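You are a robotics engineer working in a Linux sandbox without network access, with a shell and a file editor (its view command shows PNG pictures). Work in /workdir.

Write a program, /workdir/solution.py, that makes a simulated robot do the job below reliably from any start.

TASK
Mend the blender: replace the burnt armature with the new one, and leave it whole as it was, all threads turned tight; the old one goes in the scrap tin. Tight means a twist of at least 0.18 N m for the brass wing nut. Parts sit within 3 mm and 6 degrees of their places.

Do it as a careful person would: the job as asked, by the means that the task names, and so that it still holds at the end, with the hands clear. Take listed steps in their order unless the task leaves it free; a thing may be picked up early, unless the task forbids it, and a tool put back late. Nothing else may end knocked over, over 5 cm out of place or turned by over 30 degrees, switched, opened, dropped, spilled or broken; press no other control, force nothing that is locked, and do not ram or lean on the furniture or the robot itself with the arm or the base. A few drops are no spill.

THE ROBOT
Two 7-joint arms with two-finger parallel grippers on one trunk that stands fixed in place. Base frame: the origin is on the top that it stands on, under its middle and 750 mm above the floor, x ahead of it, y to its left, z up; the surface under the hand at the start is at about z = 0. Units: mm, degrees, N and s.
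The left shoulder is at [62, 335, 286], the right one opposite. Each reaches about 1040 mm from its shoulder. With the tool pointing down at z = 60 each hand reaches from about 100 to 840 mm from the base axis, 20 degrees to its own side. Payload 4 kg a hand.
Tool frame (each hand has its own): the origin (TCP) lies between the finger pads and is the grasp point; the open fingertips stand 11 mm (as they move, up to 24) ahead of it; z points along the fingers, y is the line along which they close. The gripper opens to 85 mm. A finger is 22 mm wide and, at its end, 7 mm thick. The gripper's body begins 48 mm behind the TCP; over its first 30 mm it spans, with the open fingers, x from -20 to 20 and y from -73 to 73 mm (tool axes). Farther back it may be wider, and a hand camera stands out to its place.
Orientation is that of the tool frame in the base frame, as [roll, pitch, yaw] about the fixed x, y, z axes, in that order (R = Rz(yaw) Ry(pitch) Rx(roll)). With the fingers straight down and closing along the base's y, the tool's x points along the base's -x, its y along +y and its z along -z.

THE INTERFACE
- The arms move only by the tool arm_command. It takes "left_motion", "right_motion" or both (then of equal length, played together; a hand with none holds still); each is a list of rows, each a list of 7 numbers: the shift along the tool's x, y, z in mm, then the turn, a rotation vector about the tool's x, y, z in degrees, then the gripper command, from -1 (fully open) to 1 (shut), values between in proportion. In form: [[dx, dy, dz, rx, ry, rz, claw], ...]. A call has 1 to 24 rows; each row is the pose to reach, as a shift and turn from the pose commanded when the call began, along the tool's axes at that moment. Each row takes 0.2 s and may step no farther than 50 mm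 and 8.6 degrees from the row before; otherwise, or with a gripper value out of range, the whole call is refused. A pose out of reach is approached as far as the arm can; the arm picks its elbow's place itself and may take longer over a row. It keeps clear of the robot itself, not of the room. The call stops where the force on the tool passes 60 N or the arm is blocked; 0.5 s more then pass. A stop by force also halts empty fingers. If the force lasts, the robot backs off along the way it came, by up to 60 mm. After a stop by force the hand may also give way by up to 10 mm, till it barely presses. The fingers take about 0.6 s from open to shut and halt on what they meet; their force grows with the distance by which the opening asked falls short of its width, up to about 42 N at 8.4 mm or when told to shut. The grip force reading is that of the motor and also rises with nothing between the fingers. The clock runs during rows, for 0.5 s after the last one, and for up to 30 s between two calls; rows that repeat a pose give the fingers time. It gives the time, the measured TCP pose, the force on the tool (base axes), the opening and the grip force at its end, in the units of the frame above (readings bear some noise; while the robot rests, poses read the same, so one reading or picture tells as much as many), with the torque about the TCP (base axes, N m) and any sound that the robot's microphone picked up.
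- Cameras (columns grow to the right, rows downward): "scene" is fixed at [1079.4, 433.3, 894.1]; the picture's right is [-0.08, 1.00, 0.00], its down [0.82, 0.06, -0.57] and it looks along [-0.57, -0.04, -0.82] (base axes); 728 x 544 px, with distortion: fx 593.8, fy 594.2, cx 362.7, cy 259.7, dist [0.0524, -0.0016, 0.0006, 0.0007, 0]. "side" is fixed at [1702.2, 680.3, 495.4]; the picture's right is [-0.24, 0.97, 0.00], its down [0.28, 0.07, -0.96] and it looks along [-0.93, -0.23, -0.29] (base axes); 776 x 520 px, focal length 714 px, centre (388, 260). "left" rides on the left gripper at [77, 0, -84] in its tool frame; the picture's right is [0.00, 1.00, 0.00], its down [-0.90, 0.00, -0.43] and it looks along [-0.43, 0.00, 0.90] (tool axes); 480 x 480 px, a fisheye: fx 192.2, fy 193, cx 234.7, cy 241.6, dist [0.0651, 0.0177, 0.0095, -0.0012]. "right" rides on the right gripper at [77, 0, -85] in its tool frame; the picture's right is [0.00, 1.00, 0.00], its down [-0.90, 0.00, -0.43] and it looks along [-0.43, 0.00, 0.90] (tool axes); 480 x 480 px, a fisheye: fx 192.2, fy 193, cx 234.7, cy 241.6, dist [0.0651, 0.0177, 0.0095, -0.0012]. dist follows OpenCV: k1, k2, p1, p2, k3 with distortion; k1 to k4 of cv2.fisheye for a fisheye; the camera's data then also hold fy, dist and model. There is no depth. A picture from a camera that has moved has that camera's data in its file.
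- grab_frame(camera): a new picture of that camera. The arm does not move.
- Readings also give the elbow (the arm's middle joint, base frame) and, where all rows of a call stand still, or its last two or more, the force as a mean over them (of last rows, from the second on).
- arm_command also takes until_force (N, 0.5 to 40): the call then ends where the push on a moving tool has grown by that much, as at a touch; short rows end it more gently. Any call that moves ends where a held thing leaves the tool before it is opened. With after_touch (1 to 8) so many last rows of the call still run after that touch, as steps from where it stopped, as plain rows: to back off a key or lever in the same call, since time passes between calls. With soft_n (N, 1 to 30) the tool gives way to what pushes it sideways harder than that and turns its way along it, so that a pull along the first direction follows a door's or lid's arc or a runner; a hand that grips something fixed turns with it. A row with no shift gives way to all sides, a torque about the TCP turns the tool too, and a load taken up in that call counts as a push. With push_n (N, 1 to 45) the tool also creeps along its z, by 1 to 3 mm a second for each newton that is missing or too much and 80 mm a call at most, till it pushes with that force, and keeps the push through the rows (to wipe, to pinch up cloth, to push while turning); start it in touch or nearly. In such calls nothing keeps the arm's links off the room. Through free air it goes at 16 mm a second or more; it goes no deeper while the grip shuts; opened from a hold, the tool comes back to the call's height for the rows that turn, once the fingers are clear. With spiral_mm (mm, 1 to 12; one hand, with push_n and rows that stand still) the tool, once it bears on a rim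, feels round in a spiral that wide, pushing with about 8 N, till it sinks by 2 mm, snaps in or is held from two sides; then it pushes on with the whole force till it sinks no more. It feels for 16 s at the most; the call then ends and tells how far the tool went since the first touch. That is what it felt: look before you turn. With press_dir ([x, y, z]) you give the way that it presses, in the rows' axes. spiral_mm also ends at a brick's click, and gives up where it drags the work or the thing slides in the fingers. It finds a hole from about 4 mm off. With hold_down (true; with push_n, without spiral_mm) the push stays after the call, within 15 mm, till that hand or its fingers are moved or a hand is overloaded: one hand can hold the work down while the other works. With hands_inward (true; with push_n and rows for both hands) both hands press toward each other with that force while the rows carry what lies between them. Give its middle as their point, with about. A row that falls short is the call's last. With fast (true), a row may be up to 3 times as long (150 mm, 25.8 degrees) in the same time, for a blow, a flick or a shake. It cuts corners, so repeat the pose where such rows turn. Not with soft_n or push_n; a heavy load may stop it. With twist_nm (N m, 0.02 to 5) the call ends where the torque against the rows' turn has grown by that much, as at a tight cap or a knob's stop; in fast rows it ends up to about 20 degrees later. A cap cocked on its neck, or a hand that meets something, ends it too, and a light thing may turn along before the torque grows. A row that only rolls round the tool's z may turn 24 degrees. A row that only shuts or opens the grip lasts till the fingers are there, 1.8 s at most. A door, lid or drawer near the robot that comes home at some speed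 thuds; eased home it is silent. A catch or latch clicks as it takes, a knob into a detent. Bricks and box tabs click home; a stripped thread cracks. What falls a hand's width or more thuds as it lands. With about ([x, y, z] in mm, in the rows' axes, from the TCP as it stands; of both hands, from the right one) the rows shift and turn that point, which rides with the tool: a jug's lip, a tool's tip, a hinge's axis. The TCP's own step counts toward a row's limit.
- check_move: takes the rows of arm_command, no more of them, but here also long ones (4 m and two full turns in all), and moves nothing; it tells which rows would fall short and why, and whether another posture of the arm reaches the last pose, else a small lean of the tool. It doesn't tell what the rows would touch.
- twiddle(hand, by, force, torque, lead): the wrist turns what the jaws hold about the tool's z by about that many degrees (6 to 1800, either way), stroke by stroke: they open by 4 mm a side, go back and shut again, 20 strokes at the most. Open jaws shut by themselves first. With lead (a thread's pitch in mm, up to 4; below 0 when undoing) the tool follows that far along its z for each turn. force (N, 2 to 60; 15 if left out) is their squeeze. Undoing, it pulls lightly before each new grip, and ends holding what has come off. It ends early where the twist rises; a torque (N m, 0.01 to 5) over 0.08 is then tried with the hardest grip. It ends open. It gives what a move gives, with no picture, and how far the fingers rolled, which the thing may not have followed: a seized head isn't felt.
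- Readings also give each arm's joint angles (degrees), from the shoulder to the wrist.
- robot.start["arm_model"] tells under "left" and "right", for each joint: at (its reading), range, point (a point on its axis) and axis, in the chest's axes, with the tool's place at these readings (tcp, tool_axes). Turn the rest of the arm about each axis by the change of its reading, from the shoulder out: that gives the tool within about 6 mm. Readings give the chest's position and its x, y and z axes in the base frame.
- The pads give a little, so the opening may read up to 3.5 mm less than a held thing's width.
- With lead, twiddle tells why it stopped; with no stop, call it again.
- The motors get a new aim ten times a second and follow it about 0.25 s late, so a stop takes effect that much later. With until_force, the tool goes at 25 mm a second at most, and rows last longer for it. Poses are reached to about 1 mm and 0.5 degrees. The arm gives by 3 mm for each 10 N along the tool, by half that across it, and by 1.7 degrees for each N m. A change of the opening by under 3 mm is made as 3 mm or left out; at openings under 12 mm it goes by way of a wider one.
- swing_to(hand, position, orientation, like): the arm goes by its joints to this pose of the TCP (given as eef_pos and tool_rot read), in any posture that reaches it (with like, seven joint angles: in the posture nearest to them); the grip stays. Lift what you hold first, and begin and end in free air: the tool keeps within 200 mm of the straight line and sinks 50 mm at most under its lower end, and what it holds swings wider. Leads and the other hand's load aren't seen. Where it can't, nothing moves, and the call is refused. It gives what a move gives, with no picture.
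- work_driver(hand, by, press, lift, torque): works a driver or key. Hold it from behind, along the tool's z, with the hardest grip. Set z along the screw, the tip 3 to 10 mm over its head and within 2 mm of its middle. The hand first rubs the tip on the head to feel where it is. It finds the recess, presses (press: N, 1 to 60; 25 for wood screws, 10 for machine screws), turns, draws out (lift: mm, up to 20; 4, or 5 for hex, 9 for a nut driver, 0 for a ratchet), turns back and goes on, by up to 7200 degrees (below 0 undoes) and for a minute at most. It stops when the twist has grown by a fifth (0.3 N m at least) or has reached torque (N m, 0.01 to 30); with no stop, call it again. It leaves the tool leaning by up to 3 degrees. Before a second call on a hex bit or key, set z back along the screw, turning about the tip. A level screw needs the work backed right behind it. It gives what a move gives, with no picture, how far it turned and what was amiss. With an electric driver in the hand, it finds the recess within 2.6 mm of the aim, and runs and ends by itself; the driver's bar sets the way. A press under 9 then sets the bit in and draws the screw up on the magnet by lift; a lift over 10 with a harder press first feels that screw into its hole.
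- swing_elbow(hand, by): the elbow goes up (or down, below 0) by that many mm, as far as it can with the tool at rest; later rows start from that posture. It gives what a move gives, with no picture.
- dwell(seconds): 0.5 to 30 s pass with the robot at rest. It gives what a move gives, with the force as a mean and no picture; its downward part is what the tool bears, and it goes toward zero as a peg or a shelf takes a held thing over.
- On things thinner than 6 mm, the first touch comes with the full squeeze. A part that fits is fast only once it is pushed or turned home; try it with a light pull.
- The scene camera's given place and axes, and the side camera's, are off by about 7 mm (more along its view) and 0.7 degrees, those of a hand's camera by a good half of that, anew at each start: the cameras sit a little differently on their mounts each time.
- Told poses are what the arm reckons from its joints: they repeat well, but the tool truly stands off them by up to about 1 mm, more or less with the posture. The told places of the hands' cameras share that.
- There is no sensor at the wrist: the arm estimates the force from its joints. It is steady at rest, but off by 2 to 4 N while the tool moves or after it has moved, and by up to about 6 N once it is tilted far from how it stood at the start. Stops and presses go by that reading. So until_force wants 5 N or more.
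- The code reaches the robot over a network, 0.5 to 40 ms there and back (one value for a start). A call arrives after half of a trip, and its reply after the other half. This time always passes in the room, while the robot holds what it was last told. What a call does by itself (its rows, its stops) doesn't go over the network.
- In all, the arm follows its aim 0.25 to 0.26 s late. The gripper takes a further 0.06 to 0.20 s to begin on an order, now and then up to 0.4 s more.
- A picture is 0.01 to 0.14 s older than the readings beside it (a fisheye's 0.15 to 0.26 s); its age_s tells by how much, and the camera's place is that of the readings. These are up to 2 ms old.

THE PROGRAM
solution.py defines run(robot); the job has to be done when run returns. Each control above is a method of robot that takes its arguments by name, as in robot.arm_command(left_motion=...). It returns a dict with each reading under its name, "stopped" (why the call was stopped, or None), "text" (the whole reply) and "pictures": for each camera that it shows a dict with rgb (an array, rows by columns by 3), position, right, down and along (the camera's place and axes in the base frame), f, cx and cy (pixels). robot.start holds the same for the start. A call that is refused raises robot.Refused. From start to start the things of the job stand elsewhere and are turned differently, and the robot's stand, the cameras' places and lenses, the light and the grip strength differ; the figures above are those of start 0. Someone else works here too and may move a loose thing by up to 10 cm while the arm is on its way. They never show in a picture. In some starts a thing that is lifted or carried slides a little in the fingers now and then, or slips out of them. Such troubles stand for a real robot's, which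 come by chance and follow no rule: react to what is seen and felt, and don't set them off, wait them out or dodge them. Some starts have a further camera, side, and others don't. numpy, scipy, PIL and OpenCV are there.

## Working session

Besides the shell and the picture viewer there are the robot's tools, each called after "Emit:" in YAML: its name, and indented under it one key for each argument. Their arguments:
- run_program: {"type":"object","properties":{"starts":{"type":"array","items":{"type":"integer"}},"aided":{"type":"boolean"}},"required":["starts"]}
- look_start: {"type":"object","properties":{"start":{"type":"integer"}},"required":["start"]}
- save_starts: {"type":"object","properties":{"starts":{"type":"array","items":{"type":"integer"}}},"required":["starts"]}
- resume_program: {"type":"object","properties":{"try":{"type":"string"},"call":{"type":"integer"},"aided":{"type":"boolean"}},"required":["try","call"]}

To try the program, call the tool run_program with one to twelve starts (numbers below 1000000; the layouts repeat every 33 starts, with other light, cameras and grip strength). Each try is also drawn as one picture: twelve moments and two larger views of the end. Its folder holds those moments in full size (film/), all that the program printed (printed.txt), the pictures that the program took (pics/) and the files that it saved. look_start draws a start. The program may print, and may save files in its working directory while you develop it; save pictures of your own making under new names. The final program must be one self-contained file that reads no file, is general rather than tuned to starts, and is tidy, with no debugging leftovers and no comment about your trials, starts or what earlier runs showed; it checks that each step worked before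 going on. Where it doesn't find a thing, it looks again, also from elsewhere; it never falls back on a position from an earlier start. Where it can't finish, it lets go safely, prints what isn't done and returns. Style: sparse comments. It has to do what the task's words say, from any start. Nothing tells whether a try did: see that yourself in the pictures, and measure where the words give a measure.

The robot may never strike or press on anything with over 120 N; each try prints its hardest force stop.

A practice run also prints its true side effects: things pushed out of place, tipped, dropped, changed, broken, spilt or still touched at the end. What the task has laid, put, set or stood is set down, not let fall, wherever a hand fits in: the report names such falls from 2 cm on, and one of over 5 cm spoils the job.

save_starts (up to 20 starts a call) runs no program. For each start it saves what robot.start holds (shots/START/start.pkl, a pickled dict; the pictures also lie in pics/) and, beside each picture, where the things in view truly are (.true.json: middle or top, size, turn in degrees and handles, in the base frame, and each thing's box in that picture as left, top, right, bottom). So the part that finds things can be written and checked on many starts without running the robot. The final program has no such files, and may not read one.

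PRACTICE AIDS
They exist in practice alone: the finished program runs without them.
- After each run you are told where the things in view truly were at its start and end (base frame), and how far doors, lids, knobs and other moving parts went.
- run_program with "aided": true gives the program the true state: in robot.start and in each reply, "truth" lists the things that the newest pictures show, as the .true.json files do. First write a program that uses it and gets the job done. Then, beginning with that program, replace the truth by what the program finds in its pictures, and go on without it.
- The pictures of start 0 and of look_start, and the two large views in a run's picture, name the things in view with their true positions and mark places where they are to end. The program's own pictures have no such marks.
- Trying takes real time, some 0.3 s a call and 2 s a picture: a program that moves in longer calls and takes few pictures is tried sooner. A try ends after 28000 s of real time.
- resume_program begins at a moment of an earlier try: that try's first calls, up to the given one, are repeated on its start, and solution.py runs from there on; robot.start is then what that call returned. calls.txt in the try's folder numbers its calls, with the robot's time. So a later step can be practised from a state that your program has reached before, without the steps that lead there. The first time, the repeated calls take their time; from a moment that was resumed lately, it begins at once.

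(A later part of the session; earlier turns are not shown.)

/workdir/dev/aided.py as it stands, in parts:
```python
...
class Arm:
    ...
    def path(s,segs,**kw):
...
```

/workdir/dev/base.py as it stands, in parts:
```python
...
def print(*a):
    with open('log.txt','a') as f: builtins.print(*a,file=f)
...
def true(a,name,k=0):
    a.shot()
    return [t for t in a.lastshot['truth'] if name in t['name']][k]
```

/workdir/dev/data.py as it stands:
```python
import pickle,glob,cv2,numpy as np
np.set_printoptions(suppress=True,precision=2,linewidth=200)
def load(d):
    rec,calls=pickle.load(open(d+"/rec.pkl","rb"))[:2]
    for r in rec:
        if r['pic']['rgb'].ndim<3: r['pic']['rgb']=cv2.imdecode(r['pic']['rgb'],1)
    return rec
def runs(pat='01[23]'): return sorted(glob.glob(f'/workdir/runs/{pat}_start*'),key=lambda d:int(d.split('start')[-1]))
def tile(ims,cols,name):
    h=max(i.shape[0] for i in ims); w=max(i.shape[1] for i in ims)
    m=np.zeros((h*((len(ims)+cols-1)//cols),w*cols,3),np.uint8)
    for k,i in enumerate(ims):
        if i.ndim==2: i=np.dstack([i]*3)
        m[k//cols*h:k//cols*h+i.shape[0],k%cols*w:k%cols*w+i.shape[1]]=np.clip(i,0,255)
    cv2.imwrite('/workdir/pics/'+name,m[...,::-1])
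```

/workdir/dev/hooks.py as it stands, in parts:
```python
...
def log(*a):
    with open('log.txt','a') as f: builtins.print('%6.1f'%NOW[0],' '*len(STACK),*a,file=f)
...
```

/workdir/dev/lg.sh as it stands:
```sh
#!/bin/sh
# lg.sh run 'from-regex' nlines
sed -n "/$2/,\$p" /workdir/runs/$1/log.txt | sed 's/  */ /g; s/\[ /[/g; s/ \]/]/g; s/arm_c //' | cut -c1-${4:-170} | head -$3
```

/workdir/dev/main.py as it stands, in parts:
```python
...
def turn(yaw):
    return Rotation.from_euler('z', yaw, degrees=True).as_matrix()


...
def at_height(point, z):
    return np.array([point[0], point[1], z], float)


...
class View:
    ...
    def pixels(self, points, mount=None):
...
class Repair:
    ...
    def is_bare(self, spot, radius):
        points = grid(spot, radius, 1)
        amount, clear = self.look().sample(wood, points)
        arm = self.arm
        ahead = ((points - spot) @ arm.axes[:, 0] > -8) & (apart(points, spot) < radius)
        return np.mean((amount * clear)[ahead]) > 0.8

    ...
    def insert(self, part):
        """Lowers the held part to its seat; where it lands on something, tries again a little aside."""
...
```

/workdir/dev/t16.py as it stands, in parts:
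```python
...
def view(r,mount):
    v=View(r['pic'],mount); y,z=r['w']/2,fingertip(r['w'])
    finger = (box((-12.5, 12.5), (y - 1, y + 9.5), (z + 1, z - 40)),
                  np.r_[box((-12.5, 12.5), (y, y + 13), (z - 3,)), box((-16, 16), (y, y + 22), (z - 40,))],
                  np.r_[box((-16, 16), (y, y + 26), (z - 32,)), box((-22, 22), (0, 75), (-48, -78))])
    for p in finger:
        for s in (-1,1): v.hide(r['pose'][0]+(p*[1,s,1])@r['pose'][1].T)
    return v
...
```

Emit:
run_program:
  starts: [17,22,24,25,100,101,102,103,104,105,106,107]
  aided: true

```text
start 17: the program ran to its end; ended at 864 s after 481 calls; force stops 0; side effects: none; picture: runs/020_start17/film.png
truly, at the start (base frame, mm): new armature middle [563.0, 306.0, 78.0], turned 29.0 degrees; cream cooling fan middle [595.0, 494.0, 106.0], turned 45.0 degrees; top bracket middle [595.0, 494.0, 108.0], turned 45.0 degrees; red water slinger middle [595.0, 494.0, 138.0], turned 45.0 degrees; black jar coupler middle [595.0, 494.0, 155.0], turned 45.0 degrees; brass wing nut middle [571.0, 470.0, 132.0], turned 45.0 degrees; brass wing nut middle [619.0, 518.0, 132.0], turned 45.0 degrees; burnt armature middle [595.0, 494.0, 90.0], turned 45.0 degrees; mixer tray top [771.0, 657.0, 4.0], turned 45.0 degrees; blender leaflet middle [400.0, 659.0, 133.0], turned 34.0 degrees; blender motor frame middle [595.0, 494.0, 69.0], turned 45.0 degrees
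truly, at the end (base frame, mm): new armature middle [595.0, 494.0, 90.0], turned 30.0 degrees; cream cooling fan middle [594.0, 494.0, 106.0], turned 39.0 degrees; top bracket middle [595.0, 495.0, 108.0], turned 45.0 degrees; red water slinger middle [460.0, 510.0, 5.0], turned -45.0 degrees; black jar coupler middle [655.0, 395.0, 12.0], turned -45.0 degrees; brass wing nut middle [445.0, 481.0, 6.0], turned 124.0 degrees; brass wing nut middle [619.0, 519.0, 132.0], turned 54.0 degrees; burnt armature middle [747.0, 653.0, 54.0], turned 36.0 degrees; mixer tray top [769.0, 656.0, 4.0], turned 47.0 degrees; blender leaflet middle [400.0, 659.0, 133.0], turned 34.0 degrees; blender motor frame middle [595.0, 495.0, 69.0], turned 45.0 degrees; wooden armature block middle [562.0, 306.0, 12.0], turned 29.0 degrees
Stopped: the first wing nut could not be picked up. Not done: fit the first wing nut; fit the water slinger; fit the jar coupler.

start 22: the program ran to its end; ended at 1010 s after 532 calls; force stops 0; side effects: none; picture: runs/020_start22/film.png
truly, at the start (base frame, mm): new armature middle [481.0, 320.0, 78.0], turned 38.0 degrees; cream cooling fan middle [595.0, 494.0, 106.0], turned 45.0 degrees; top bracket middle [595.0, 494.0, 108.0], turned 45.0 degrees; red water slinger middle [595.0, 494.0, 138.0], turned 45.0 degrees; black jar coupler middle [595.0, 494.0, 155.0], turned 45.0 degrees; brass wing nut middle [571.0, 470.0, 132.0], turned 45.0 degrees; brass wing nut middle [619.0, 518.0, 132.0], turned 45.0 degrees; burnt armature middle [595.0, 494.0, 90.0], turned 45.0 degrees; mixer tray top [771.0, 657.0, 4.0], turned 45.0 degrees; wooden armature block middle [481.0, 320.0, 12.0], turned 38.0 degrees; blender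 leaflet middle [398.0, 723.0, 133.0], turned 25.0 degrees; blender motor frame middle [595.0, 494.0, 69.0], turned 45.0 degrees
truly, at the end (base frame, mm): new armature middle [595.0, 495.0, 90.0], turned 37.0 degrees; cream cooling fan middle [595.0, 495.0, 106.0], turned 47.0 degrees; top bracket middle [595.0, 494.0, 108.0], turned 45.0 degrees; red water slinger middle [595.0, 494.0, 138.0], turned 45.0 degrees; black jar coupler middle [595.0, 495.0, 155.0], turned 45.0 degrees; brass wing nut middle [571.0, 470.0, 132.0], turned 47.0 degrees; brass wing nut middle [619.0, 518.0, 132.0], turned 47.0 degrees; burnt armature middle [756.0, 653.0, 51.0], turned 34.0 degrees; mixer tray top [770.0, 657.0, 4.0], turned 46.0 degrees; blender motor frame middle [595.0, 494.0, 69.0], turned 45.0 degrees; wooden armature block middle [481.0, 320.0, 12.0], turned 38.0 degrees; scrap tin middle [770.0, 657.0, 40.0], turned 46.0 degrees; blender leaflet middle [398.0, 723.0, 133.0], turned 25.0 degrees
The blender is mended.

start 24: the program ran to its end; ended at 966 s after 518 calls; force stops 0; side effects: none; picture: runs/020_start24/film.png
truly, at the start (base frame, mm): new armature middle [327.0, 400.0, 78.0], turned 73.0 degrees; cream cooling fan middle [595.0, 494.0, 106.0], turned 45.0 degrees; top bracket middle [595.0, 494.0, 108.0], turned 45.0 degrees; red water slinger middle [595.0, 494.0, 138.0], turned 45.0 degrees; black jar coupler middle [595.0, 494.0, 155.0], turned 45.0 degrees; brass wing nut middle [571.0, 470.0, 132.0], turned 45.0 degrees; brass wing nut middle [619.0, 518.0, 132.0], turned 45.0 degrees; burnt armature middle [595.0, 494.0, 90.0], turned 45.0 degrees; mixer tray top [771.0, 657.0, 4.0], turned 45.0 degrees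; blender leaflet middle [495.0, 697.0, 133.0], turned 47.0 degrees; blender motor frame middle [595.0, 494.0, 69.0], turned 45.0 degrees; wooden armature block middle [327.0, 400.0, 12.0], turned 73.0 degrees
truly, at the end (base frame, mm): new armature middle [595.0, 495.0, 90.0], turned 75.0 degrees; cream cooling fan middle [595.0, 495.0, 106.0], turned 49.0 degrees; top bracket middle [594.0, 495.0, 108.0], turned 45.0 degrees; red water slinger middle [595.0, 495.0, 138.0], turned 45.0 degrees; black jar coupler middle [595.0, 495.0, 155.0], turned 44.0 degrees; brass wing nut middle [571.0, 470.0, 132.0], turned 52.0 degrees; brass wing nut middle [619.0, 518.0, 132.0], turned 57.0 degrees; burnt armature middle [748.0, 654.0, 54.0], turned 40.0 degrees; mixer tray top [771.0, 657.0, 4.0], turned 45.0 degrees; blender motor frame middle [595.0, 494.0, 69.0], turned 45.0 degrees; blender leaflet middle [495.0, 697.0, 133.0], turned 47.0 degrees; scrap tin middle [771.0, 657.0, 40.0], turned 45.0 degrees; wooden armature block middle [327.0, 400.0, 12.0], turned 73.0 degrees
The blender is mended.

start 25: the program ran to its end; ended at 995 s after 533 calls; force stops 0; side effects: none; picture: runs/020_start25/film.png
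truly, at the start (base frame, mm): new armature middle [499.0, 313.0, 78.0], turned 16.0 degrees; cream cooling fan middle [595.0, 494.0, 106.0], turned 45.0 degrees; top bracket middle [595.0, 494.0, 108.0], turned 45.0 degrees; red water slinger middle [595.0, 494.0, 138.0], turned 45.0 degrees; black jar coupler middle [595.0, 494.0, 155.0], turned 45.0 degrees; brass wing nut middle [571.0, 470.0, 132.0], turned 45.0 degrees; brass wing nut middle [619.0, 518.0, 132.0], turned 45.0 degrees; burnt armature middle [595.0, 494.0, 90.0], turned 45.0 degrees; mixer tray top [771.0, 657.0, 4.0], turned 45.0 degrees; blender motor frame middle [595.0, 494.0, 69.0], turned 45.0 degrees; wooden armature block middle [499.0, 313.0, 12.0], turned 16.0 degrees
truly, at the end (base frame, mm): new armature middle [595.0, 495.0, 90.0], turned 14.0 degrees; cream cooling fan middle [595.0, 494.0, 106.0], turned 44.0 degrees; top bracket middle [595.0, 495.0, 108.0], turned 45.0 degrees; red water slinger middle [595.0, 495.0, 138.0], turned 47.0 degrees; black jar coupler middle [595.0, 495.0, 155.0], turned 46.0 degrees; brass wing nut middle [571.0, 471.0, 132.0], turned 53.0 degrees; brass wing nut middle [619.0, 519.0, 132.0], turned 53.0 degrees; burnt armature middle [760.0, 652.0, 50.0], turned 34.0 degrees; mixer tray top [771.0, 657.0, 4.0], turned 45.0 degrees; blender motor frame middle [595.0, 495.0, 69.0], turned 45.0 degrees; wooden armature block middle [499.0, 313.0, 12.0], turned 16.0 degrees; scrap tin middle [771.0, 657.0, 40.0], turned 45.0 degrees; blender leaflet middle [435.0, 818.0, 133.0], turned 29.0 degrees
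The blender is mended.

start 100: the program ran to its end; ended at 1128 s after 610 calls; force stops 0; side effects: none; picture: runs/020_start100/film.png
truly, at the start (base frame, mm): new armature middle [322.0, 375.0, 78.0], turned 33.0 degrees; cream cooling fan middle [595.0, 494.0, 106.0], turned 45.0 degrees; top bracket middle [595.0, 494.0, 108.0], turned 45.0 degrees; red water slinger middle [595.0, 494.0, 138.0], turned 45.0 degrees; black jar coupler middle [595.0, 494.0, 155.0], turned 45.0 degrees; brass wing nut middle [571.0, 470.0, 132.0], turned 45.0 degrees; brass wing nut middle [619.0, 518.0, 132.0], turned 45.0 degrees; burnt armature middle [595.0, 494.0, 90.0], turned 45.0 degrees; mixer tray top [771.0, 657.0, 4.0], turned 45.0 degrees; blender leaflet middle [417.0, 726.0, 133.0], turned 42.0 degrees; blender motor frame middle [595.0, 494.0, 69.0], turned 45.0 degrees; wooden armature block middle [322.0, 375.0, 12.0], turned 33.0 degrees
truly, at the end (base frame, mm): new armature middle [595.0, 495.0, 90.0], turned 34.0 degrees; cream cooling fan middle [595.0, 495.0, 106.0], turned 45.0 degrees; top bracket middle [594.0, 494.0, 108.0], turned 45.0 degrees; red water slinger middle [496.0, 544.0, 5.0], turned 175.0 degrees; black jar coupler middle [655.0, 394.0, 12.0], turned -45.0 degrees; brass wing nut middle [570.0, 470.0, 132.0], turned 31.0 degrees; brass wing nut middle [618.0, 518.0, 132.0], turned 46.0 degrees; burnt armature middle [750.0, 657.0, 54.0], turned 28.0 degrees; mixer tray top [771.0, 657.0, 4.0], turned 45.0 degrees; blender motor frame middle [594.0, 494.0, 69.0], turned 45.0 degrees; blender leaflet middle [417.0, 726.0, 133.0], turned 42.0 degrees; scrap tin middle [771.0, 657.0, 40.0], turned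 45.0 degrees; wooden armature block middle [321.0, 375.0, 12.0], turned 33.0 degrees
Stopped: the water slinger does not come off. Not done: fit the water slinger; fit the jar coupler.

start 101: the program ran to its end; ended at 1010 s after 553 calls; force stops 0; side effects: none; picture: runs/020_start101/film.png
truly, at the start (base frame, mm): new armature middle [550.0, 286.0, 78.0], turned 78.0 degrees; cream cooling fan middle [595.0, 494.0, 106.0], turned 45.0 degrees; top bracket middle [595.0, 494.0, 108.0], turned 45.0 degrees; red water slinger middle [595.0, 494.0, 138.0], turned 45.0 degrees; black jar coupler middle [595.0, 494.0, 155.0], turned 45.0 degrees; brass wing nut middle [571.0, 470.0, 132.0], turned 45.0 degrees; brass wing nut middle [619.0, 518.0, 132.0], turned 45.0 degrees; burnt armature middle [595.0, 494.0, 90.0], turned 45.0 degrees; mixer tray top [771.0, 657.0, 4.0], turned 45.0 degrees; blender motor frame middle [595.0, 494.0, 69.0], turned 45.0 degrees; blender leaflet middle [440.0, 801.0, 133.0], turned 58.0 degrees
truly, at the end (base frame, mm): new armature middle [595.0, 494.0, 90.0], turned 78.0 degrees; cream cooling fan middle [595.0, 494.0, 106.0], turned 45.0 degrees; top bracket middle [595.0, 494.0, 108.0], turned 45.0 degrees; red water slinger middle [595.0, 494.0, 138.0], turned 45.0 degrees; black jar coupler middle [595.0, 495.0, 155.0], turned 47.0 degrees; brass wing nut middle [571.0, 470.0, 132.0], turned 55.0 degrees; brass wing nut middle [619.0, 518.0, 132.0], turned 61.0 degrees; burnt armature middle [752.0, 656.0, 53.0], turned 51.0 degrees; mixer tray top [771.0, 657.0, 4.0], turned 46.0 degrees; blender motor frame middle [595.0, 494.0, 69.0], turned 45.0 degrees; wooden armature block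 middle [550.0, 286.0, 12.0], turned 78.0 degrees; scrap tin middle [771.0, 657.0, 40.0], turned 46.0 degrees; blender leaflet middle [440.0, 801.0, 133.0], turned 58.0 degrees
The blender is mended.

start 102: the program ran to its end; ended at 986 s after 538 calls; force stops 0; side effects: none; picture: runs/020_start102/film.png
truly, at the start (base frame, mm): new armature middle [417.0, 331.0, 78.0], turned 9.0 degrees; cream cooling fan middle [595.0, 494.0, 106.0], turned 45.0 degrees; top bracket middle [595.0, 494.0, 108.0], turned 45.0 degrees; red water slinger middle [595.0, 494.0, 138.0], turned 45.0 degrees; black jar coupler middle [595.0, 494.0, 155.0], turned 45.0 degrees; brass wing nut middle [571.0, 470.0, 132.0], turned 45.0 degrees; brass wing nut middle [619.0, 518.0, 132.0], turned 45.0 degrees; burnt armature middle [595.0, 494.0, 90.0], turned 45.0 degrees; mixer tray top [771.0, 657.0, 4.0], turned 45.0 degrees; blender leaflet middle [426.0, 771.0, 133.0], turned 44.0 degrees; blender motor frame middle [595.0, 494.0, 69.0], turned 45.0 degrees; wooden armature block middle [417.0, 331.0, 12.0], turned 9.0 degrees
truly, at the end (base frame, mm): new armature middle [595.0, 495.0, 90.0], turned 9.0 degrees; cream cooling fan middle [595.0, 495.0, 106.0], turned 45.0 degrees; top bracket middle [595.0, 494.0, 108.0], turned 45.0 degrees; red water slinger middle [595.0, 494.0, 138.0], turned 45.0 degrees; black jar coupler middle [595.0, 495.0, 155.0], turned 44.0 degrees; brass wing nut middle [571.0, 470.0, 132.0], turned 56.0 degrees; brass wing nut middle [619.0, 518.0, 132.0], turned 46.0 degrees; burnt armature middle [749.0, 658.0, 54.0], turned 70.0 degrees; mixer tray top [771.0, 657.0, 4.0], turned 45.0 degrees; blender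 motor frame middle [595.0, 494.0, 69.0], turned 45.0 degrees; scrap tin middle [771.0, 657.0, 40.0], turned 45.0 degrees; wooden armature block middle [416.0, 331.0, 12.0], turned 9.0 degrees; blender leaflet middle [426.0, 771.0, 133.0], turned 44.0 degrees
The blender is mended.

start 103: the program ran to its end; ended at 547 s after 298 calls; force stops 0; side effects: none; picture: runs/020_start103/film.png
truly, at the start (base frame, mm): new armature middle [455.0, 280.0, 78.0], turned 85.0 degrees; cream cooling fan middle [595.0, 494.0, 106.0], turned 45.0 degrees; top bracket middle [595.0, 494.0, 108.0], turned 45.0 degrees; red water slinger middle [595.0, 494.0, 138.0], turned 45.0 degrees; black jar coupler middle [595.0, 494.0, 155.0], turned 45.0 degrees; brass wing nut middle [571.0, 470.0, 132.0], turned 45.0 degrees; brass wing nut middle [619.0, 518.0, 132.0], turned 45.0 degrees; burnt armature middle [595.0, 494.0, 90.0], turned 45.0 degrees; mixer tray top [771.0, 657.0, 4.0], turned 45.0 degrees; wooden armature block middle [455.0, 280.0, 12.0], turned 85.0 degrees; blender leaflet middle [525.0, 721.0, 133.0], turned 37.0 degrees; blender motor frame middle [595.0, 494.0, 69.0], turned 45.0 degrees
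truly, at the end (base frame, mm): new armature middle [595.0, 494.0, 90.0], turned 84.0 degrees; cream cooling fan middle [332.0, 562.0, 10.0], turned -50.0 degrees; top bracket middle [370.0, 384.0, 24.0], turned 45.0 degrees; red water slinger middle [595.0, 349.0, 5.0], turned 45.0 degrees; black jar coupler middle [656.0, 394.0, 12.0], turned -45.0 degrees; brass wing nut middle [484.0, 390.0, 8.0], turned -44.0 degrees; brass wing nut middle [440.0, 454.0, 8.0], turned -43.0 degrees; burnt armature middle [757.0, 655.0, 51.0], turned 30.0 degrees; mixer tray top [771.0, 657.0, 4.0], turned 45.0 degrees; blender leaflet middle [525.0, 721.0, 133.0], turned 37.0 degrees; blender motor frame middle [595.0, 494.0, 69.0], turned 45.0 degrees; wooden armature block middle [455.0, 280.0, 12.0], turned 85.0 degrees
Stopped: the hand cannot get at the cooling fan. Not done: fit the cooling fan; fit the top bracket; fit the second wing nut; fit the first wing nut; fit the water slinger; fit the jar coupler.

start 104: the program ran to its end; ended at 136 s after 91 calls; force stops 0; side effects: none; picture: runs/020_start104/film.png
truly, at the start (base frame, mm): new armature middle [370.0, 333.0, 78.0], turned 63.0 degrees; cream cooling fan middle [595.0, 494.0, 106.0], turned 45.0 degrees; top bracket middle [595.0, 494.0, 108.0], turned 45.0 degrees; red water slinger middle [595.0, 494.0, 138.0], turned 45.0 degrees; black jar coupler middle [595.0, 494.0, 155.0], turned 45.0 degrees; brass wing nut middle [571.0, 470.0, 132.0], turned 45.0 degrees; brass wing nut middle [619.0, 518.0, 132.0], turned 45.0 degrees; burnt armature middle [595.0, 494.0, 90.0], turned 45.0 degrees; mixer tray top [771.0, 657.0, 4.0], turned 45.0 degrees; wooden armature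 block middle [370.0, 333.0, 12.0], turned 63.0 degrees; blender motor frame middle [595.0, 494.0, 69.0], turned 45.0 degrees; blender leaflet middle [434.0, 728.0, 133.0], turned 46.0 degrees
truly, at the end (base frame, mm): new armature middle [370.0, 333.0, 78.0], turned 63.0 degrees; cream cooling fan middle [595.0, 494.0, 106.0], turned 45.0 degrees; top bracket middle [595.0, 494.0, 108.0], turned 45.0 degrees; red water slinger middle [447.0, 492.0, 5.0], turned -23.0 degrees; black jar coupler middle [655.0, 394.0, 12.0], turned -45.0 degrees; brass wing nut middle [571.0, 470.0, 132.0], turned 45.0 degrees; brass wing nut middle [619.0, 518.0, 132.0], turned 45.0 degrees; burnt armature middle [594.0, 494.0, 90.0], turned 45.0 degrees; mixer tray top [771.0, 657.0, 4.0], turned 45.0 degrees; blender motor frame middle [595.0, 494.0, 69.0], turned 45.0 degrees; blender leaflet middle [434.0, 728.0, 133.0], turned 46.0 degrees; scrap tin middle [771.0, 657.0, 40.0], turned 45.0 degrees; wooden armature block middle [370.0, 333.0, 12.0], turned 63.0 degrees
Stopped: the water slinger does not come off. Not done: take off the water slinger; take off the first wing nut; take off the second wing nut; take off the top bracket; take off the cooling fan; put the burnt armature in the tin; fit the new armature; fit the cooling fan; fit the top bracket; fit the second wing nut; fit the first wing nut; fit the water slinger; fit the jar coupler.

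start 105: the program ran to its end; ended at 997 s after 533 calls; force stops 0; side effects: none; picture: runs/020_start105/film.png
truly, at the start (base frame, mm): new armature middle [464.0, 343.0, 78.0], turned 74.0 degrees; cream cooling fan middle [595.0, 494.0, 106.0], turned 45.0 degrees; top bracket middle [595.0, 494.0, 108.0], turned 45.0 degrees; red water slinger middle [595.0, 494.0, 138.0], turned 45.0 degrees; black jar coupler middle [595.0, 494.0, 155.0], turned 45.0 degrees; brass wing nut middle [571.0, 470.0, 132.0], turned 45.0 degrees; brass wing nut middle [619.0, 518.0, 132.0], turned 45.0 degrees; burnt armature middle [595.0, 494.0, 90.0], turned 45.0 degrees; mixer tray top [771.0, 657.0, 4.0], turned 45.0 degrees; blender leaflet middle [367.0, 605.0, 133.0], turned 59.0 degrees; blender motor frame middle [595.0, 494.0, 69.0], turned 45.0 degrees; wooden armature block middle [464.0, 343.0, 12.0], turned 74.0 degrees
truly, at the end (base frame, mm): new armature middle [595.0, 495.0, 90.0], turned 75.0 degrees; cream cooling fan middle [595.0, 495.0, 106.0], turned 45.0 degrees; top bracket middle [595.0, 495.0, 108.0], turned 45.0 degrees; red water slinger middle [595.0, 495.0, 138.0], turned 45.0 degrees; black jar coupler middle [596.0, 495.0, 155.0], turned 45.0 degrees; brass wing nut middle [571.0, 470.0, 132.0], turned 44.0 degrees; brass wing nut middle [619.0, 518.0, 132.0], turned 51.0 degrees; burnt armature middle [746.0, 659.0, 53.0], turned 67.0 degrees; mixer tray top [766.0, 658.0, 4.0], turned 44.0 degrees; blender motor frame middle [595.0, 494.0, 69.0], turned 45.0 degrees; blender leaflet middle [367.0, 605.0, 133.0], turned 59.0 degrees; wooden armature block middle [464.0, 343.0, 12.0], turned 74.0 degrees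; scrap tin middle [766.0, 658.0, 40.0], turned 44.0 degrees
The blender is mended.

start 106: the program ran to its end; ended at 994 s after 535 calls; force stops 0; side effects: none; picture: runs/020_start106/film.png
truly, at the start (base frame, mm): new armature middle [428.0, 310.0, 78.0], turned 58.0 degrees; cream cooling fan middle [595.0, 494.0, 106.0], turned 45.0 degrees; top bracket middle [595.0, 494.0, 108.0], turned 45.0 degrees; red water slinger middle [595.0, 494.0, 138.0], turned 45.0 degrees; black jar coupler middle [595.0, 494.0, 155.0], turned 45.0 degrees; brass wing nut middle [571.0, 470.0, 132.0], turned 45.0 degrees; brass wing nut middle [619.0, 518.0, 132.0], turned 45.0 degrees; burnt armature middle [595.0, 494.0, 90.0], turned 45.0 degrees; mixer tray top [771.0, 657.0, 4.0], turned 45.0 degrees; blender leaflet middle [437.0, 699.0, 133.0], turned 49.0 degrees; wooden armature block middle [428.0, 310.0, 12.0], turned 58.0 degrees; blender motor frame middle [595.0, 494.0, 69.0], turned 45.0 degrees
truly, at the end (base frame, mm): new armature middle [595.0, 495.0, 90.0], turned 58.0 degrees; cream cooling fan middle [595.0, 495.0, 106.0], turned 47.0 degrees; top bracket middle [595.0, 495.0, 108.0], turned 45.0 degrees; red water slinger middle [595.0, 495.0, 138.0], turned 45.0 degrees; black jar coupler middle [596.0, 496.0, 155.0], turned 45.0 degrees; brass wing nut middle [570.0, 470.0, 132.0], turned 53.0 degrees; brass wing nut middle [618.0, 519.0, 132.0], turned -134.0 degrees; burnt armature middle [753.0, 655.0, 52.0], turned 40.0 degrees; mixer tray top [771.0, 657.0, 4.0], turned 46.0 degrees; blender motor frame middle [594.0, 494.0, 69.0], turned 45.0 degrees; blender leaflet middle [437.0, 699.0, 133.0],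 turned 49.0 degrees; scrap tin middle [771.0, 657.0, 40.0], turned 46.0 degrees; wooden armature block middle [428.0, 310.0, 12.0], turned 58.0 degrees
The blender is mended.

start 107: the program ran to its end; ended at 1020 s after 529 calls; force stops 0; side effects: none; picture: runs/020_start107/film.png
truly, at the start (base frame, mm): new armature middle [409.0, 376.0, 78.0], turned 58.0 degrees; cream cooling fan middle [595.0, 494.0, 106.0], turned 45.0 degrees; top bracket middle [595.0, 494.0, 108.0], turned 45.0 degrees; red water slinger middle [595.0, 494.0, 138.0], turned 45.0 degrees; black jar coupler middle [595.0, 494.0, 155.0], turned 45.0 degrees; brass wing nut middle [571.0, 470.0, 132.0], turned 45.0 degrees; brass wing nut middle [619.0, 518.0, 132.0], turned 45.0 degrees; burnt armature middle [595.0, 494.0, 90.0], turned 45.0 degrees; mixer tray top [771.0, 657.0, 4.0], turned 45.0 degrees; wooden armature block middle [409.0, 376.0, 12.0], turned 58.0 degrees; blender leaflet middle [456.0, 741.0, 133.0], turned 25.0 degrees; blender motor frame middle [595.0, 494.0, 69.0], turned 45.0 degrees
truly, at the end (base frame, mm): new armature middle [595.0, 495.0, 90.0], turned 57.0 degrees; cream cooling fan middle [595.0, 495.0, 106.0], turned 45.0 degrees; top bracket middle [595.0, 495.0, 108.0], turned 45.0 degrees; red water slinger middle [595.0, 495.0, 138.0], turned 45.0 degrees; black jar coupler middle [595.0, 495.0, 155.0], turned 45.0 degrees; brass wing nut middle [571.0, 471.0, 132.0], turned 53.0 degrees; brass wing nut middle [619.0, 519.0, 132.0], turned 58.0 degrees; burnt armature middle [759.0, 652.0, 50.0], turned 36.0 degrees; mixer tray top [771.0, 657.0, 4.0], turned 45.0 degrees; blender motor frame middle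 [595.0, 495.0, 69.0], turned 45.0 degrees; blender leaflet middle [456.0, 741.0, 133.0], turned 25.0 degrees; scrap tin middle [771.0, 657.0, 40.0], turned 45.0 degrees; wooden armature block middle [409.0, 376.0, 12.0], turned 58.0 degrees
The blender is mended.
```

```bash
cd /workdir && cat > dev/evs.sh <<'E'
#!/bin/sh
# unusual events of a batch
for d in /workdir/runs/$1_start*; do echo "== ${d##*/}"; awk '/> (take_off|put_on)/{cur=$0; sub(/.*> /,"",cur)} /left the tool|heard|EXC|> find |> recover|check_motor +False|is_bare.*False|= (insert|screw_down|press_home|unscrew) False|tin_stands +False|Traceback/{l=$0; gsub(/ +/," ",l); sub(/F \[[^]]*\] Tz [^ ]*/,"",l); if (l !~ /find new arm/ || $1>80) print "  ("cur")" substr(l,1,120)}' $d/log.txt | head -${2:-8}; done
E
chmod +x dev/evs.sh; dev/evs.sh 020
```

```text
== 020_start100
  (put_on new armature) 618.7 = insert False
  (put_on water slinger)1089.6 . #579 arm_c [495.9 544.9 149.6] y-45  w 25.2 g0 STOP !! ['stopped in row 5 (left hand): the held thing left the 
  (take_off water slinger)1125.2 EXC take_off Stuck('the water slinger does not come off')
  (take_off water slinger)1125.2 EXC put_on Stuck('the water slinger does not come off')
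== 020_start101
  (put_on first wing nut) 740.1 > find first wing nut
== 020_start102
== 020_start103
  (put_on cooling fan) 536.2 > find cooling fan
  (put_on cooling fan) 544.0 EXC plan_grip Stuck('the hand cannot get at the cooling fan')
  (put_on cooling fan) 544.0 EXC pick Stuck('the hand cannot get at the cooling fan')
  (put_on cooling fan) 544.0 EXC put_on Stuck('the hand cannot get at the cooling fan')
== 020_start104
  (take_off water slinger) 102.6 . #66 arm_c [449.5 494. 45.1] y-224  w 24.1 g0 STOP !! ['stopped in row 8 (left hand): the held thing left the to
  (take_off water slinger) 102.6 EXC park Slipped('a part has slipped out of the fingers')
  (take_off water slinger) 133.3 EXC take_off Stuck('the water slinger does not come off')
== 020_start105
== 020_start106
== 020_start107
== 020_start17
  (put_on first wing nut) 756.3 . #408 arm_c [474.6 416.7 155.2] y-248  w 9.1 g0 STOP !! ['stopped in row 6 (left hand): the held thing left the 
  (take_off first wing nut) 770.3 = unscrew False
  (take_off first wing nut) 771.4 > find first wing nut
  (take_off first wing nut) 859.6 EXC pick Stuck('the first wing nut could not be picked up')
  (take_off first wing nut) 859.6 EXC put_on Stuck('the first wing nut could not be picked up')
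== 020_start22
== 020_start24
== 020_start25
  (take_off first wing nut) 243.2 . #136 arm_c [549.3 625.2 46.2] y-202  w 9.4 g0 STOP !! ['stopped in row 8 (left hand): the held thing left the t
  (take_off first wing nut) 243.2 EXC park Slipped('a part has slipped out of the fingers')
  (take_off first wing nut) 255.8 = unscrew False
  (take_off first wing nut) 257.0 > find first wing nut
```

```bash
cd /workdir && grep -n "free_spot" runs/020_start103/log.txt | cut -c1-200; dev/lg.sh 020_start103 'put_on cooling' 24 150; python - <<'E'
import sys; sys.path.insert(0,'/workdir/dev')
from data import *
rec=load('/workdir/runs/020_start103')
tile([rec[i]['pic']['rgb'] for i in (-2,-1)]+[cv2.imread(sorted(glob.glob('/workdir/runs/020_start103/film/*'))[-1])[:480,100:700,::-1]],3,'a.png')
print(sorted(glob.glob('/workdir/runs/020_start103/film/*'))[-3:])
E
```

```text
82:  63.0    = free_spot jar coupler [-134.7 -224.7  -44.7 -314.7   45.3] [0. 0. 0.] ([654.9 394.1   0. ],-224.73)
107:  91.7    = free_spot water slinger [-134.7 -224.7  -44.7 -314.7   45.3] [0. 0. 0.] ([594.9 349.1   0. ],-134.73)
190: 234.4    = free_spot first wing nut [-112.2 -202.2  -22.2 -292.2   67.8] [0. 0. 0.] ([484.9 389.1   0. ],-202.23)
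273: 379.1    = free_spot second wing nut [-112.2 -202.2  -22.2 -292.2   67.8] [0. 0. 0.] ([439.9 454.1   0. ],-202.23)
297: 409.3    = free_spot top bracket [-134.7 -224.7  -44.7 -314.7   45.3] [0. 0. 0.] ([369.9 384.1   0. ],-134.73)
321: 438.7    = free_spot cooling fan [-134.7 -224.7  -44.7 -314.7   45.3] [0. 0. 0.] ([339.9 469.1   0. ],-224.73)
 527.4 > put_on cooling fan
 527.4 > pick cooling fan
 527.4 = plan_grip cooling fan (-224.73,[0. -0. 0.])
 528.5 . #286 [594.5 493.6 190.3] y-135 F [-0.2 -1.9 -0.1] Tz -0.11 w 34.1 g0 
 534.5 . #287 [339.6 468.5 92.7] y-225 F [-1.4 -0.8 -0.2] Tz -0.04 w 34.1 g0 
 535.3 . #288 [339.4 469.3 68.9] y-225 F [-0.2 -2.2 0.7] Tz 0.1 w 34.1 g0 
 536.2 . #289 [339.6 469.4 69.4] y-225 F [-0.3 -2.5 0.8] Tz 0.1 w 34.1 g0 
 536.2 . pic 37
 536.2 = locate light_grey [339.9 469.1 0.] 12 0.25 <0.00 [326.6 468.9 0.] 0.0>
 536.2 > find cooling fan
 540.1 . #291 [340.2 469.1 240.8] y-154 F [-0.2 -1.6 -0.6] Tz 0.0 w 34.1 g0 
 541.0 . #292 [340.2 469.1 240.9] y-154 F [-0.3 -1.6 -0.6] Tz 0.0 w 34.1 g0 
 541.0 . pic 38
 541.0 = search light_grey [339.9 469.1 0.] 240 1 (<0.83 [331.9 562.1 0.] 0.0>,<0.44 [610.9 482.1 0.] 0.0>,<0.43 [384.9 391.1 0.] 0.0>,<0.41 [345.9 35
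 543.1 . #294 [301.9 536.1 200.3] y-139 F [0.9 -0.9 0.4] Tz -0.03 w 34.1 g0 
 544.0 . #295 [301.8 536.2 200.3] y-139 F [0.9 -0.9 0.5] Tz -0.02 w 34.1 g0 
 544.0 . pic 39
 544.0 = locate light_grey [331.9 562.1 0.] 15 0.50 <0.83 [331.9 562.6 0.] 0.0>
 544.0 EXC plan_grip Stuck('the hand cannot get at the cooling fan')
 544.0 EXC pick Stuck('the hand cannot get at the cooling fan')
 544.0 EXC put_on Stuck('the hand cannot get at the cooling fan')
 544.0 > withdraw 
 545.1 . #297 [301.8 536.2 200.3] y-139 F [0.9 -0.9 0.4] Tz -0.03 w 44.0 g0 
 547.2 . #298 [302.1 536. 300.2] y-140 F [0. -0.8 -0.9] Tz -0.06 w 44.0 g0 
['/workdir/runs/020_start103/film/09_368s.png', '/workdir/runs/020_start103/film/10_454s.png', '/workdir/runs/020_start103/film/11_547s.png']
```

View /workdir/pics/a.png

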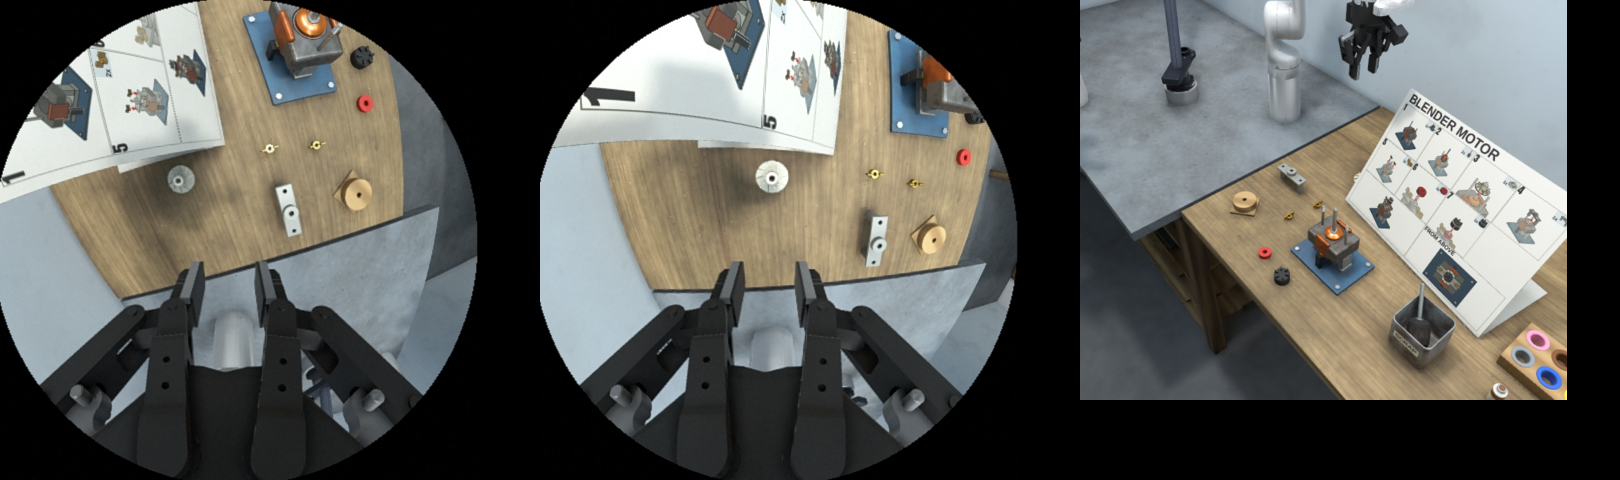

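```bash
cd /workdir && cat dev/t16.py | head -30; cat dev/replay.py; python - <<'E'
import sys,json,glob
S=set()
for f in sorted(glob.glob('/workdir/shots/*/pics/*scene.true.json')):
    T=json.load(open(f)); T=T if isinstance(T,list) else T.get('things',T)
    for t in T:
        if 'leaflet' in t['name']: S.add((tuple(t['size']),t.get('tilt'))); last=t
print(S,last)
E
```

```text
from data import *
import pickle,sys, main as M
from main import *
cal=pickle.load(open('cal.pkl','rb'))
K=dict(coupler=COUPLER,slinger=SLINGER,nut=NUT,bracket=BRACKET,fan=FAN)
def view(r,mount):
    v=View(r['pic'],mount); y,z=r['w']/2,fingertip(r['w'])
    finger = (box((-12.5, 12.5), (y - 1, y + 9.5), (z + 1, z - 40)),
                  np.r_[box((-12.5, 12.5), (y, y + 13), (z - 3,)), box((-16, 16), (y, y + 22), (z - 40,))],
                  np.r_[box((-16, 16), (y, y + 26), (z - 32,)), box((-22, 22), (0, 75), (-48, -78))])
    for p in finger:
        for s in (-1,1): v.hide(r['pose'][0]+(p*[1,s,1])@r['pose'][1].T)
    return v
if __name__=='__main__':
  A=[];B=[];S=[]
  for d in runs():
    rec=load(d); mount=cal[d][:6]; a=[];b=[];s=[]
    for i,r in enumerate(rec):
        if r['tag'].startswith('low '):
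            k=K[r['tag'].split()[1]]; p,R=r['pose']; yaw=bearing(-R[:,0])
            foot=p+k.grip*R[:,2]
            yaws=yaw+(np.r_[np.arange(-8,8.1,1)-22.5,np.arange(-8,8.1,1)+22.5] if k is NUT else np.zeros(1))
            one=view(r,mount).match(k.look,foot,yaws,6,0.2); a.append((one.place-foot)@R[:,0]); s.append(one.score)
            q=rec[i+1]; spot=at_height(q['pose'][0],0)
            one=view(q,mount).locate(k.look,spot,8,0.25); b.append((one.place-spot)@R[:,0]); s.append(one.score)
    print(d[-7:],np.round(a,1),np.round(b,1),np.round(s[4:8],2)); A.append(a);B.append(b);S.append(s)
  A=np.array(A);B=np.array(B)
  for X in (A,B):
    m=np.median(A,1,keepdims=True); print('part effect',np.median(X-m,0),'sd',np.std(X-m,0))
  print(np.min(S,0), rec[10]['pose'][0],rec[11]['pose'][0])
"""replay(dir, stop=None): runs main.run against the recorded replies; returns the Repair"""
import pickle,cv2,numpy as np,os,sys
from data import *
class End(Exception): pass
class Replay:
    class Refused(Exception): pass
    def __init__(s,d,npics=10**9):
        x=pickle.load(open(d+'/rec.pkl','rb')); s.calls=list(x[1]); s.rec=load(d); s.n=0; s.npics=npics
        s.start=x[2] if len(x)>2 else pickle.load(open('/workdir/shots/%s/start.pkl'%d.split('start')[-1],'rb'))
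    def grab_frame(s,camera):
        if s.n>=min(s.npics,len(s.rec)): raise End
        s.n+=1; return {'pictures':{camera:s.rec[s.n-1]['pic']}}
    def __getattr__(s,n):
        def g(**k):
            if not s.calls: raise End
            return s.calls.pop(0)
        return g
def replay(M,d,npics=10**9):
    r=M.Repair(Replay(d,npics))
    try:
        for name,f,a in r.steps(): f(*a)
    except End: pass
    except M.Stuck as e: print('stuck',e)
    return r
{((420.0, 193.0, 265.0), 0)} {'name': 'blender leaflet', 'centre': [465.0, 698.0, 133.0], 'size': [420.0, 193.0, 265.0], 'yaw': 55.0, 'tilt': 0, 'foot_top_z': [0.0, 265.0], 'box': [404, 143, 668, 393]}
```

```bash
cd /workdir/dev && cat > t31.py <<'E'
from data import *
import main as M
from main import *
from t16 import view
from replay import replay
import pickle,os
if not os.path.exists('surveys.pkl'):
    S={}
    for d in runs('017')+runs('019')+runs('020'):
        rec=load(d); x=pickle.load(open(d+'/rec.pkl','rb'))
        T=[t for r in rec[:6] for t in (r['truth'] or []) if 'leaflet' in t['name']]
        high=[r for r in rec[:14] if abs(r['pose'][0][2]-340)<3][-4:]
        if T: S[d]=(high,rec[-1]['mount'],T[0])
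    pickle.dump(S,open('surveys.pkl','wb'))
S=pickle.load(open('surveys.pkl','rb'))
if __name__=='__main__':
  print(len(S)); ims=[]
  for d in list(S)[::9][:2]:
    high,mount,t=S[d]
    for r in high:
        v=view(r,mount); im=r['pic']['rgb'].copy()
        q=np.array([[-210,-96,2],[210,-96,2],[210,96,265],[-210,96,265],[-210,-96,2]],float)
        P=np.concatenate([np.linspace(a,b,25) for a,b in zip(q,q[1:])])
        for p in v.pixels(at_height(t['centre'],0)+P@turn(t['yaw']).T): cv2.circle(im,tuple(np.int32(p)),1,(255,0,0),-1)
        ims.append(im)
  tile(ims,4,'a.png')
  R=np.array([[*((np.array(t['centre'])-[595,494,0])@turn(45))[:2],t['yaw']-45] for _,_,t in S.values()]); print(R.min(0),R.max(0))
E
python t31.py
```

```text
36
[-82.73 202.94 -20.  ] [115.97 342.24  21.  ]
```

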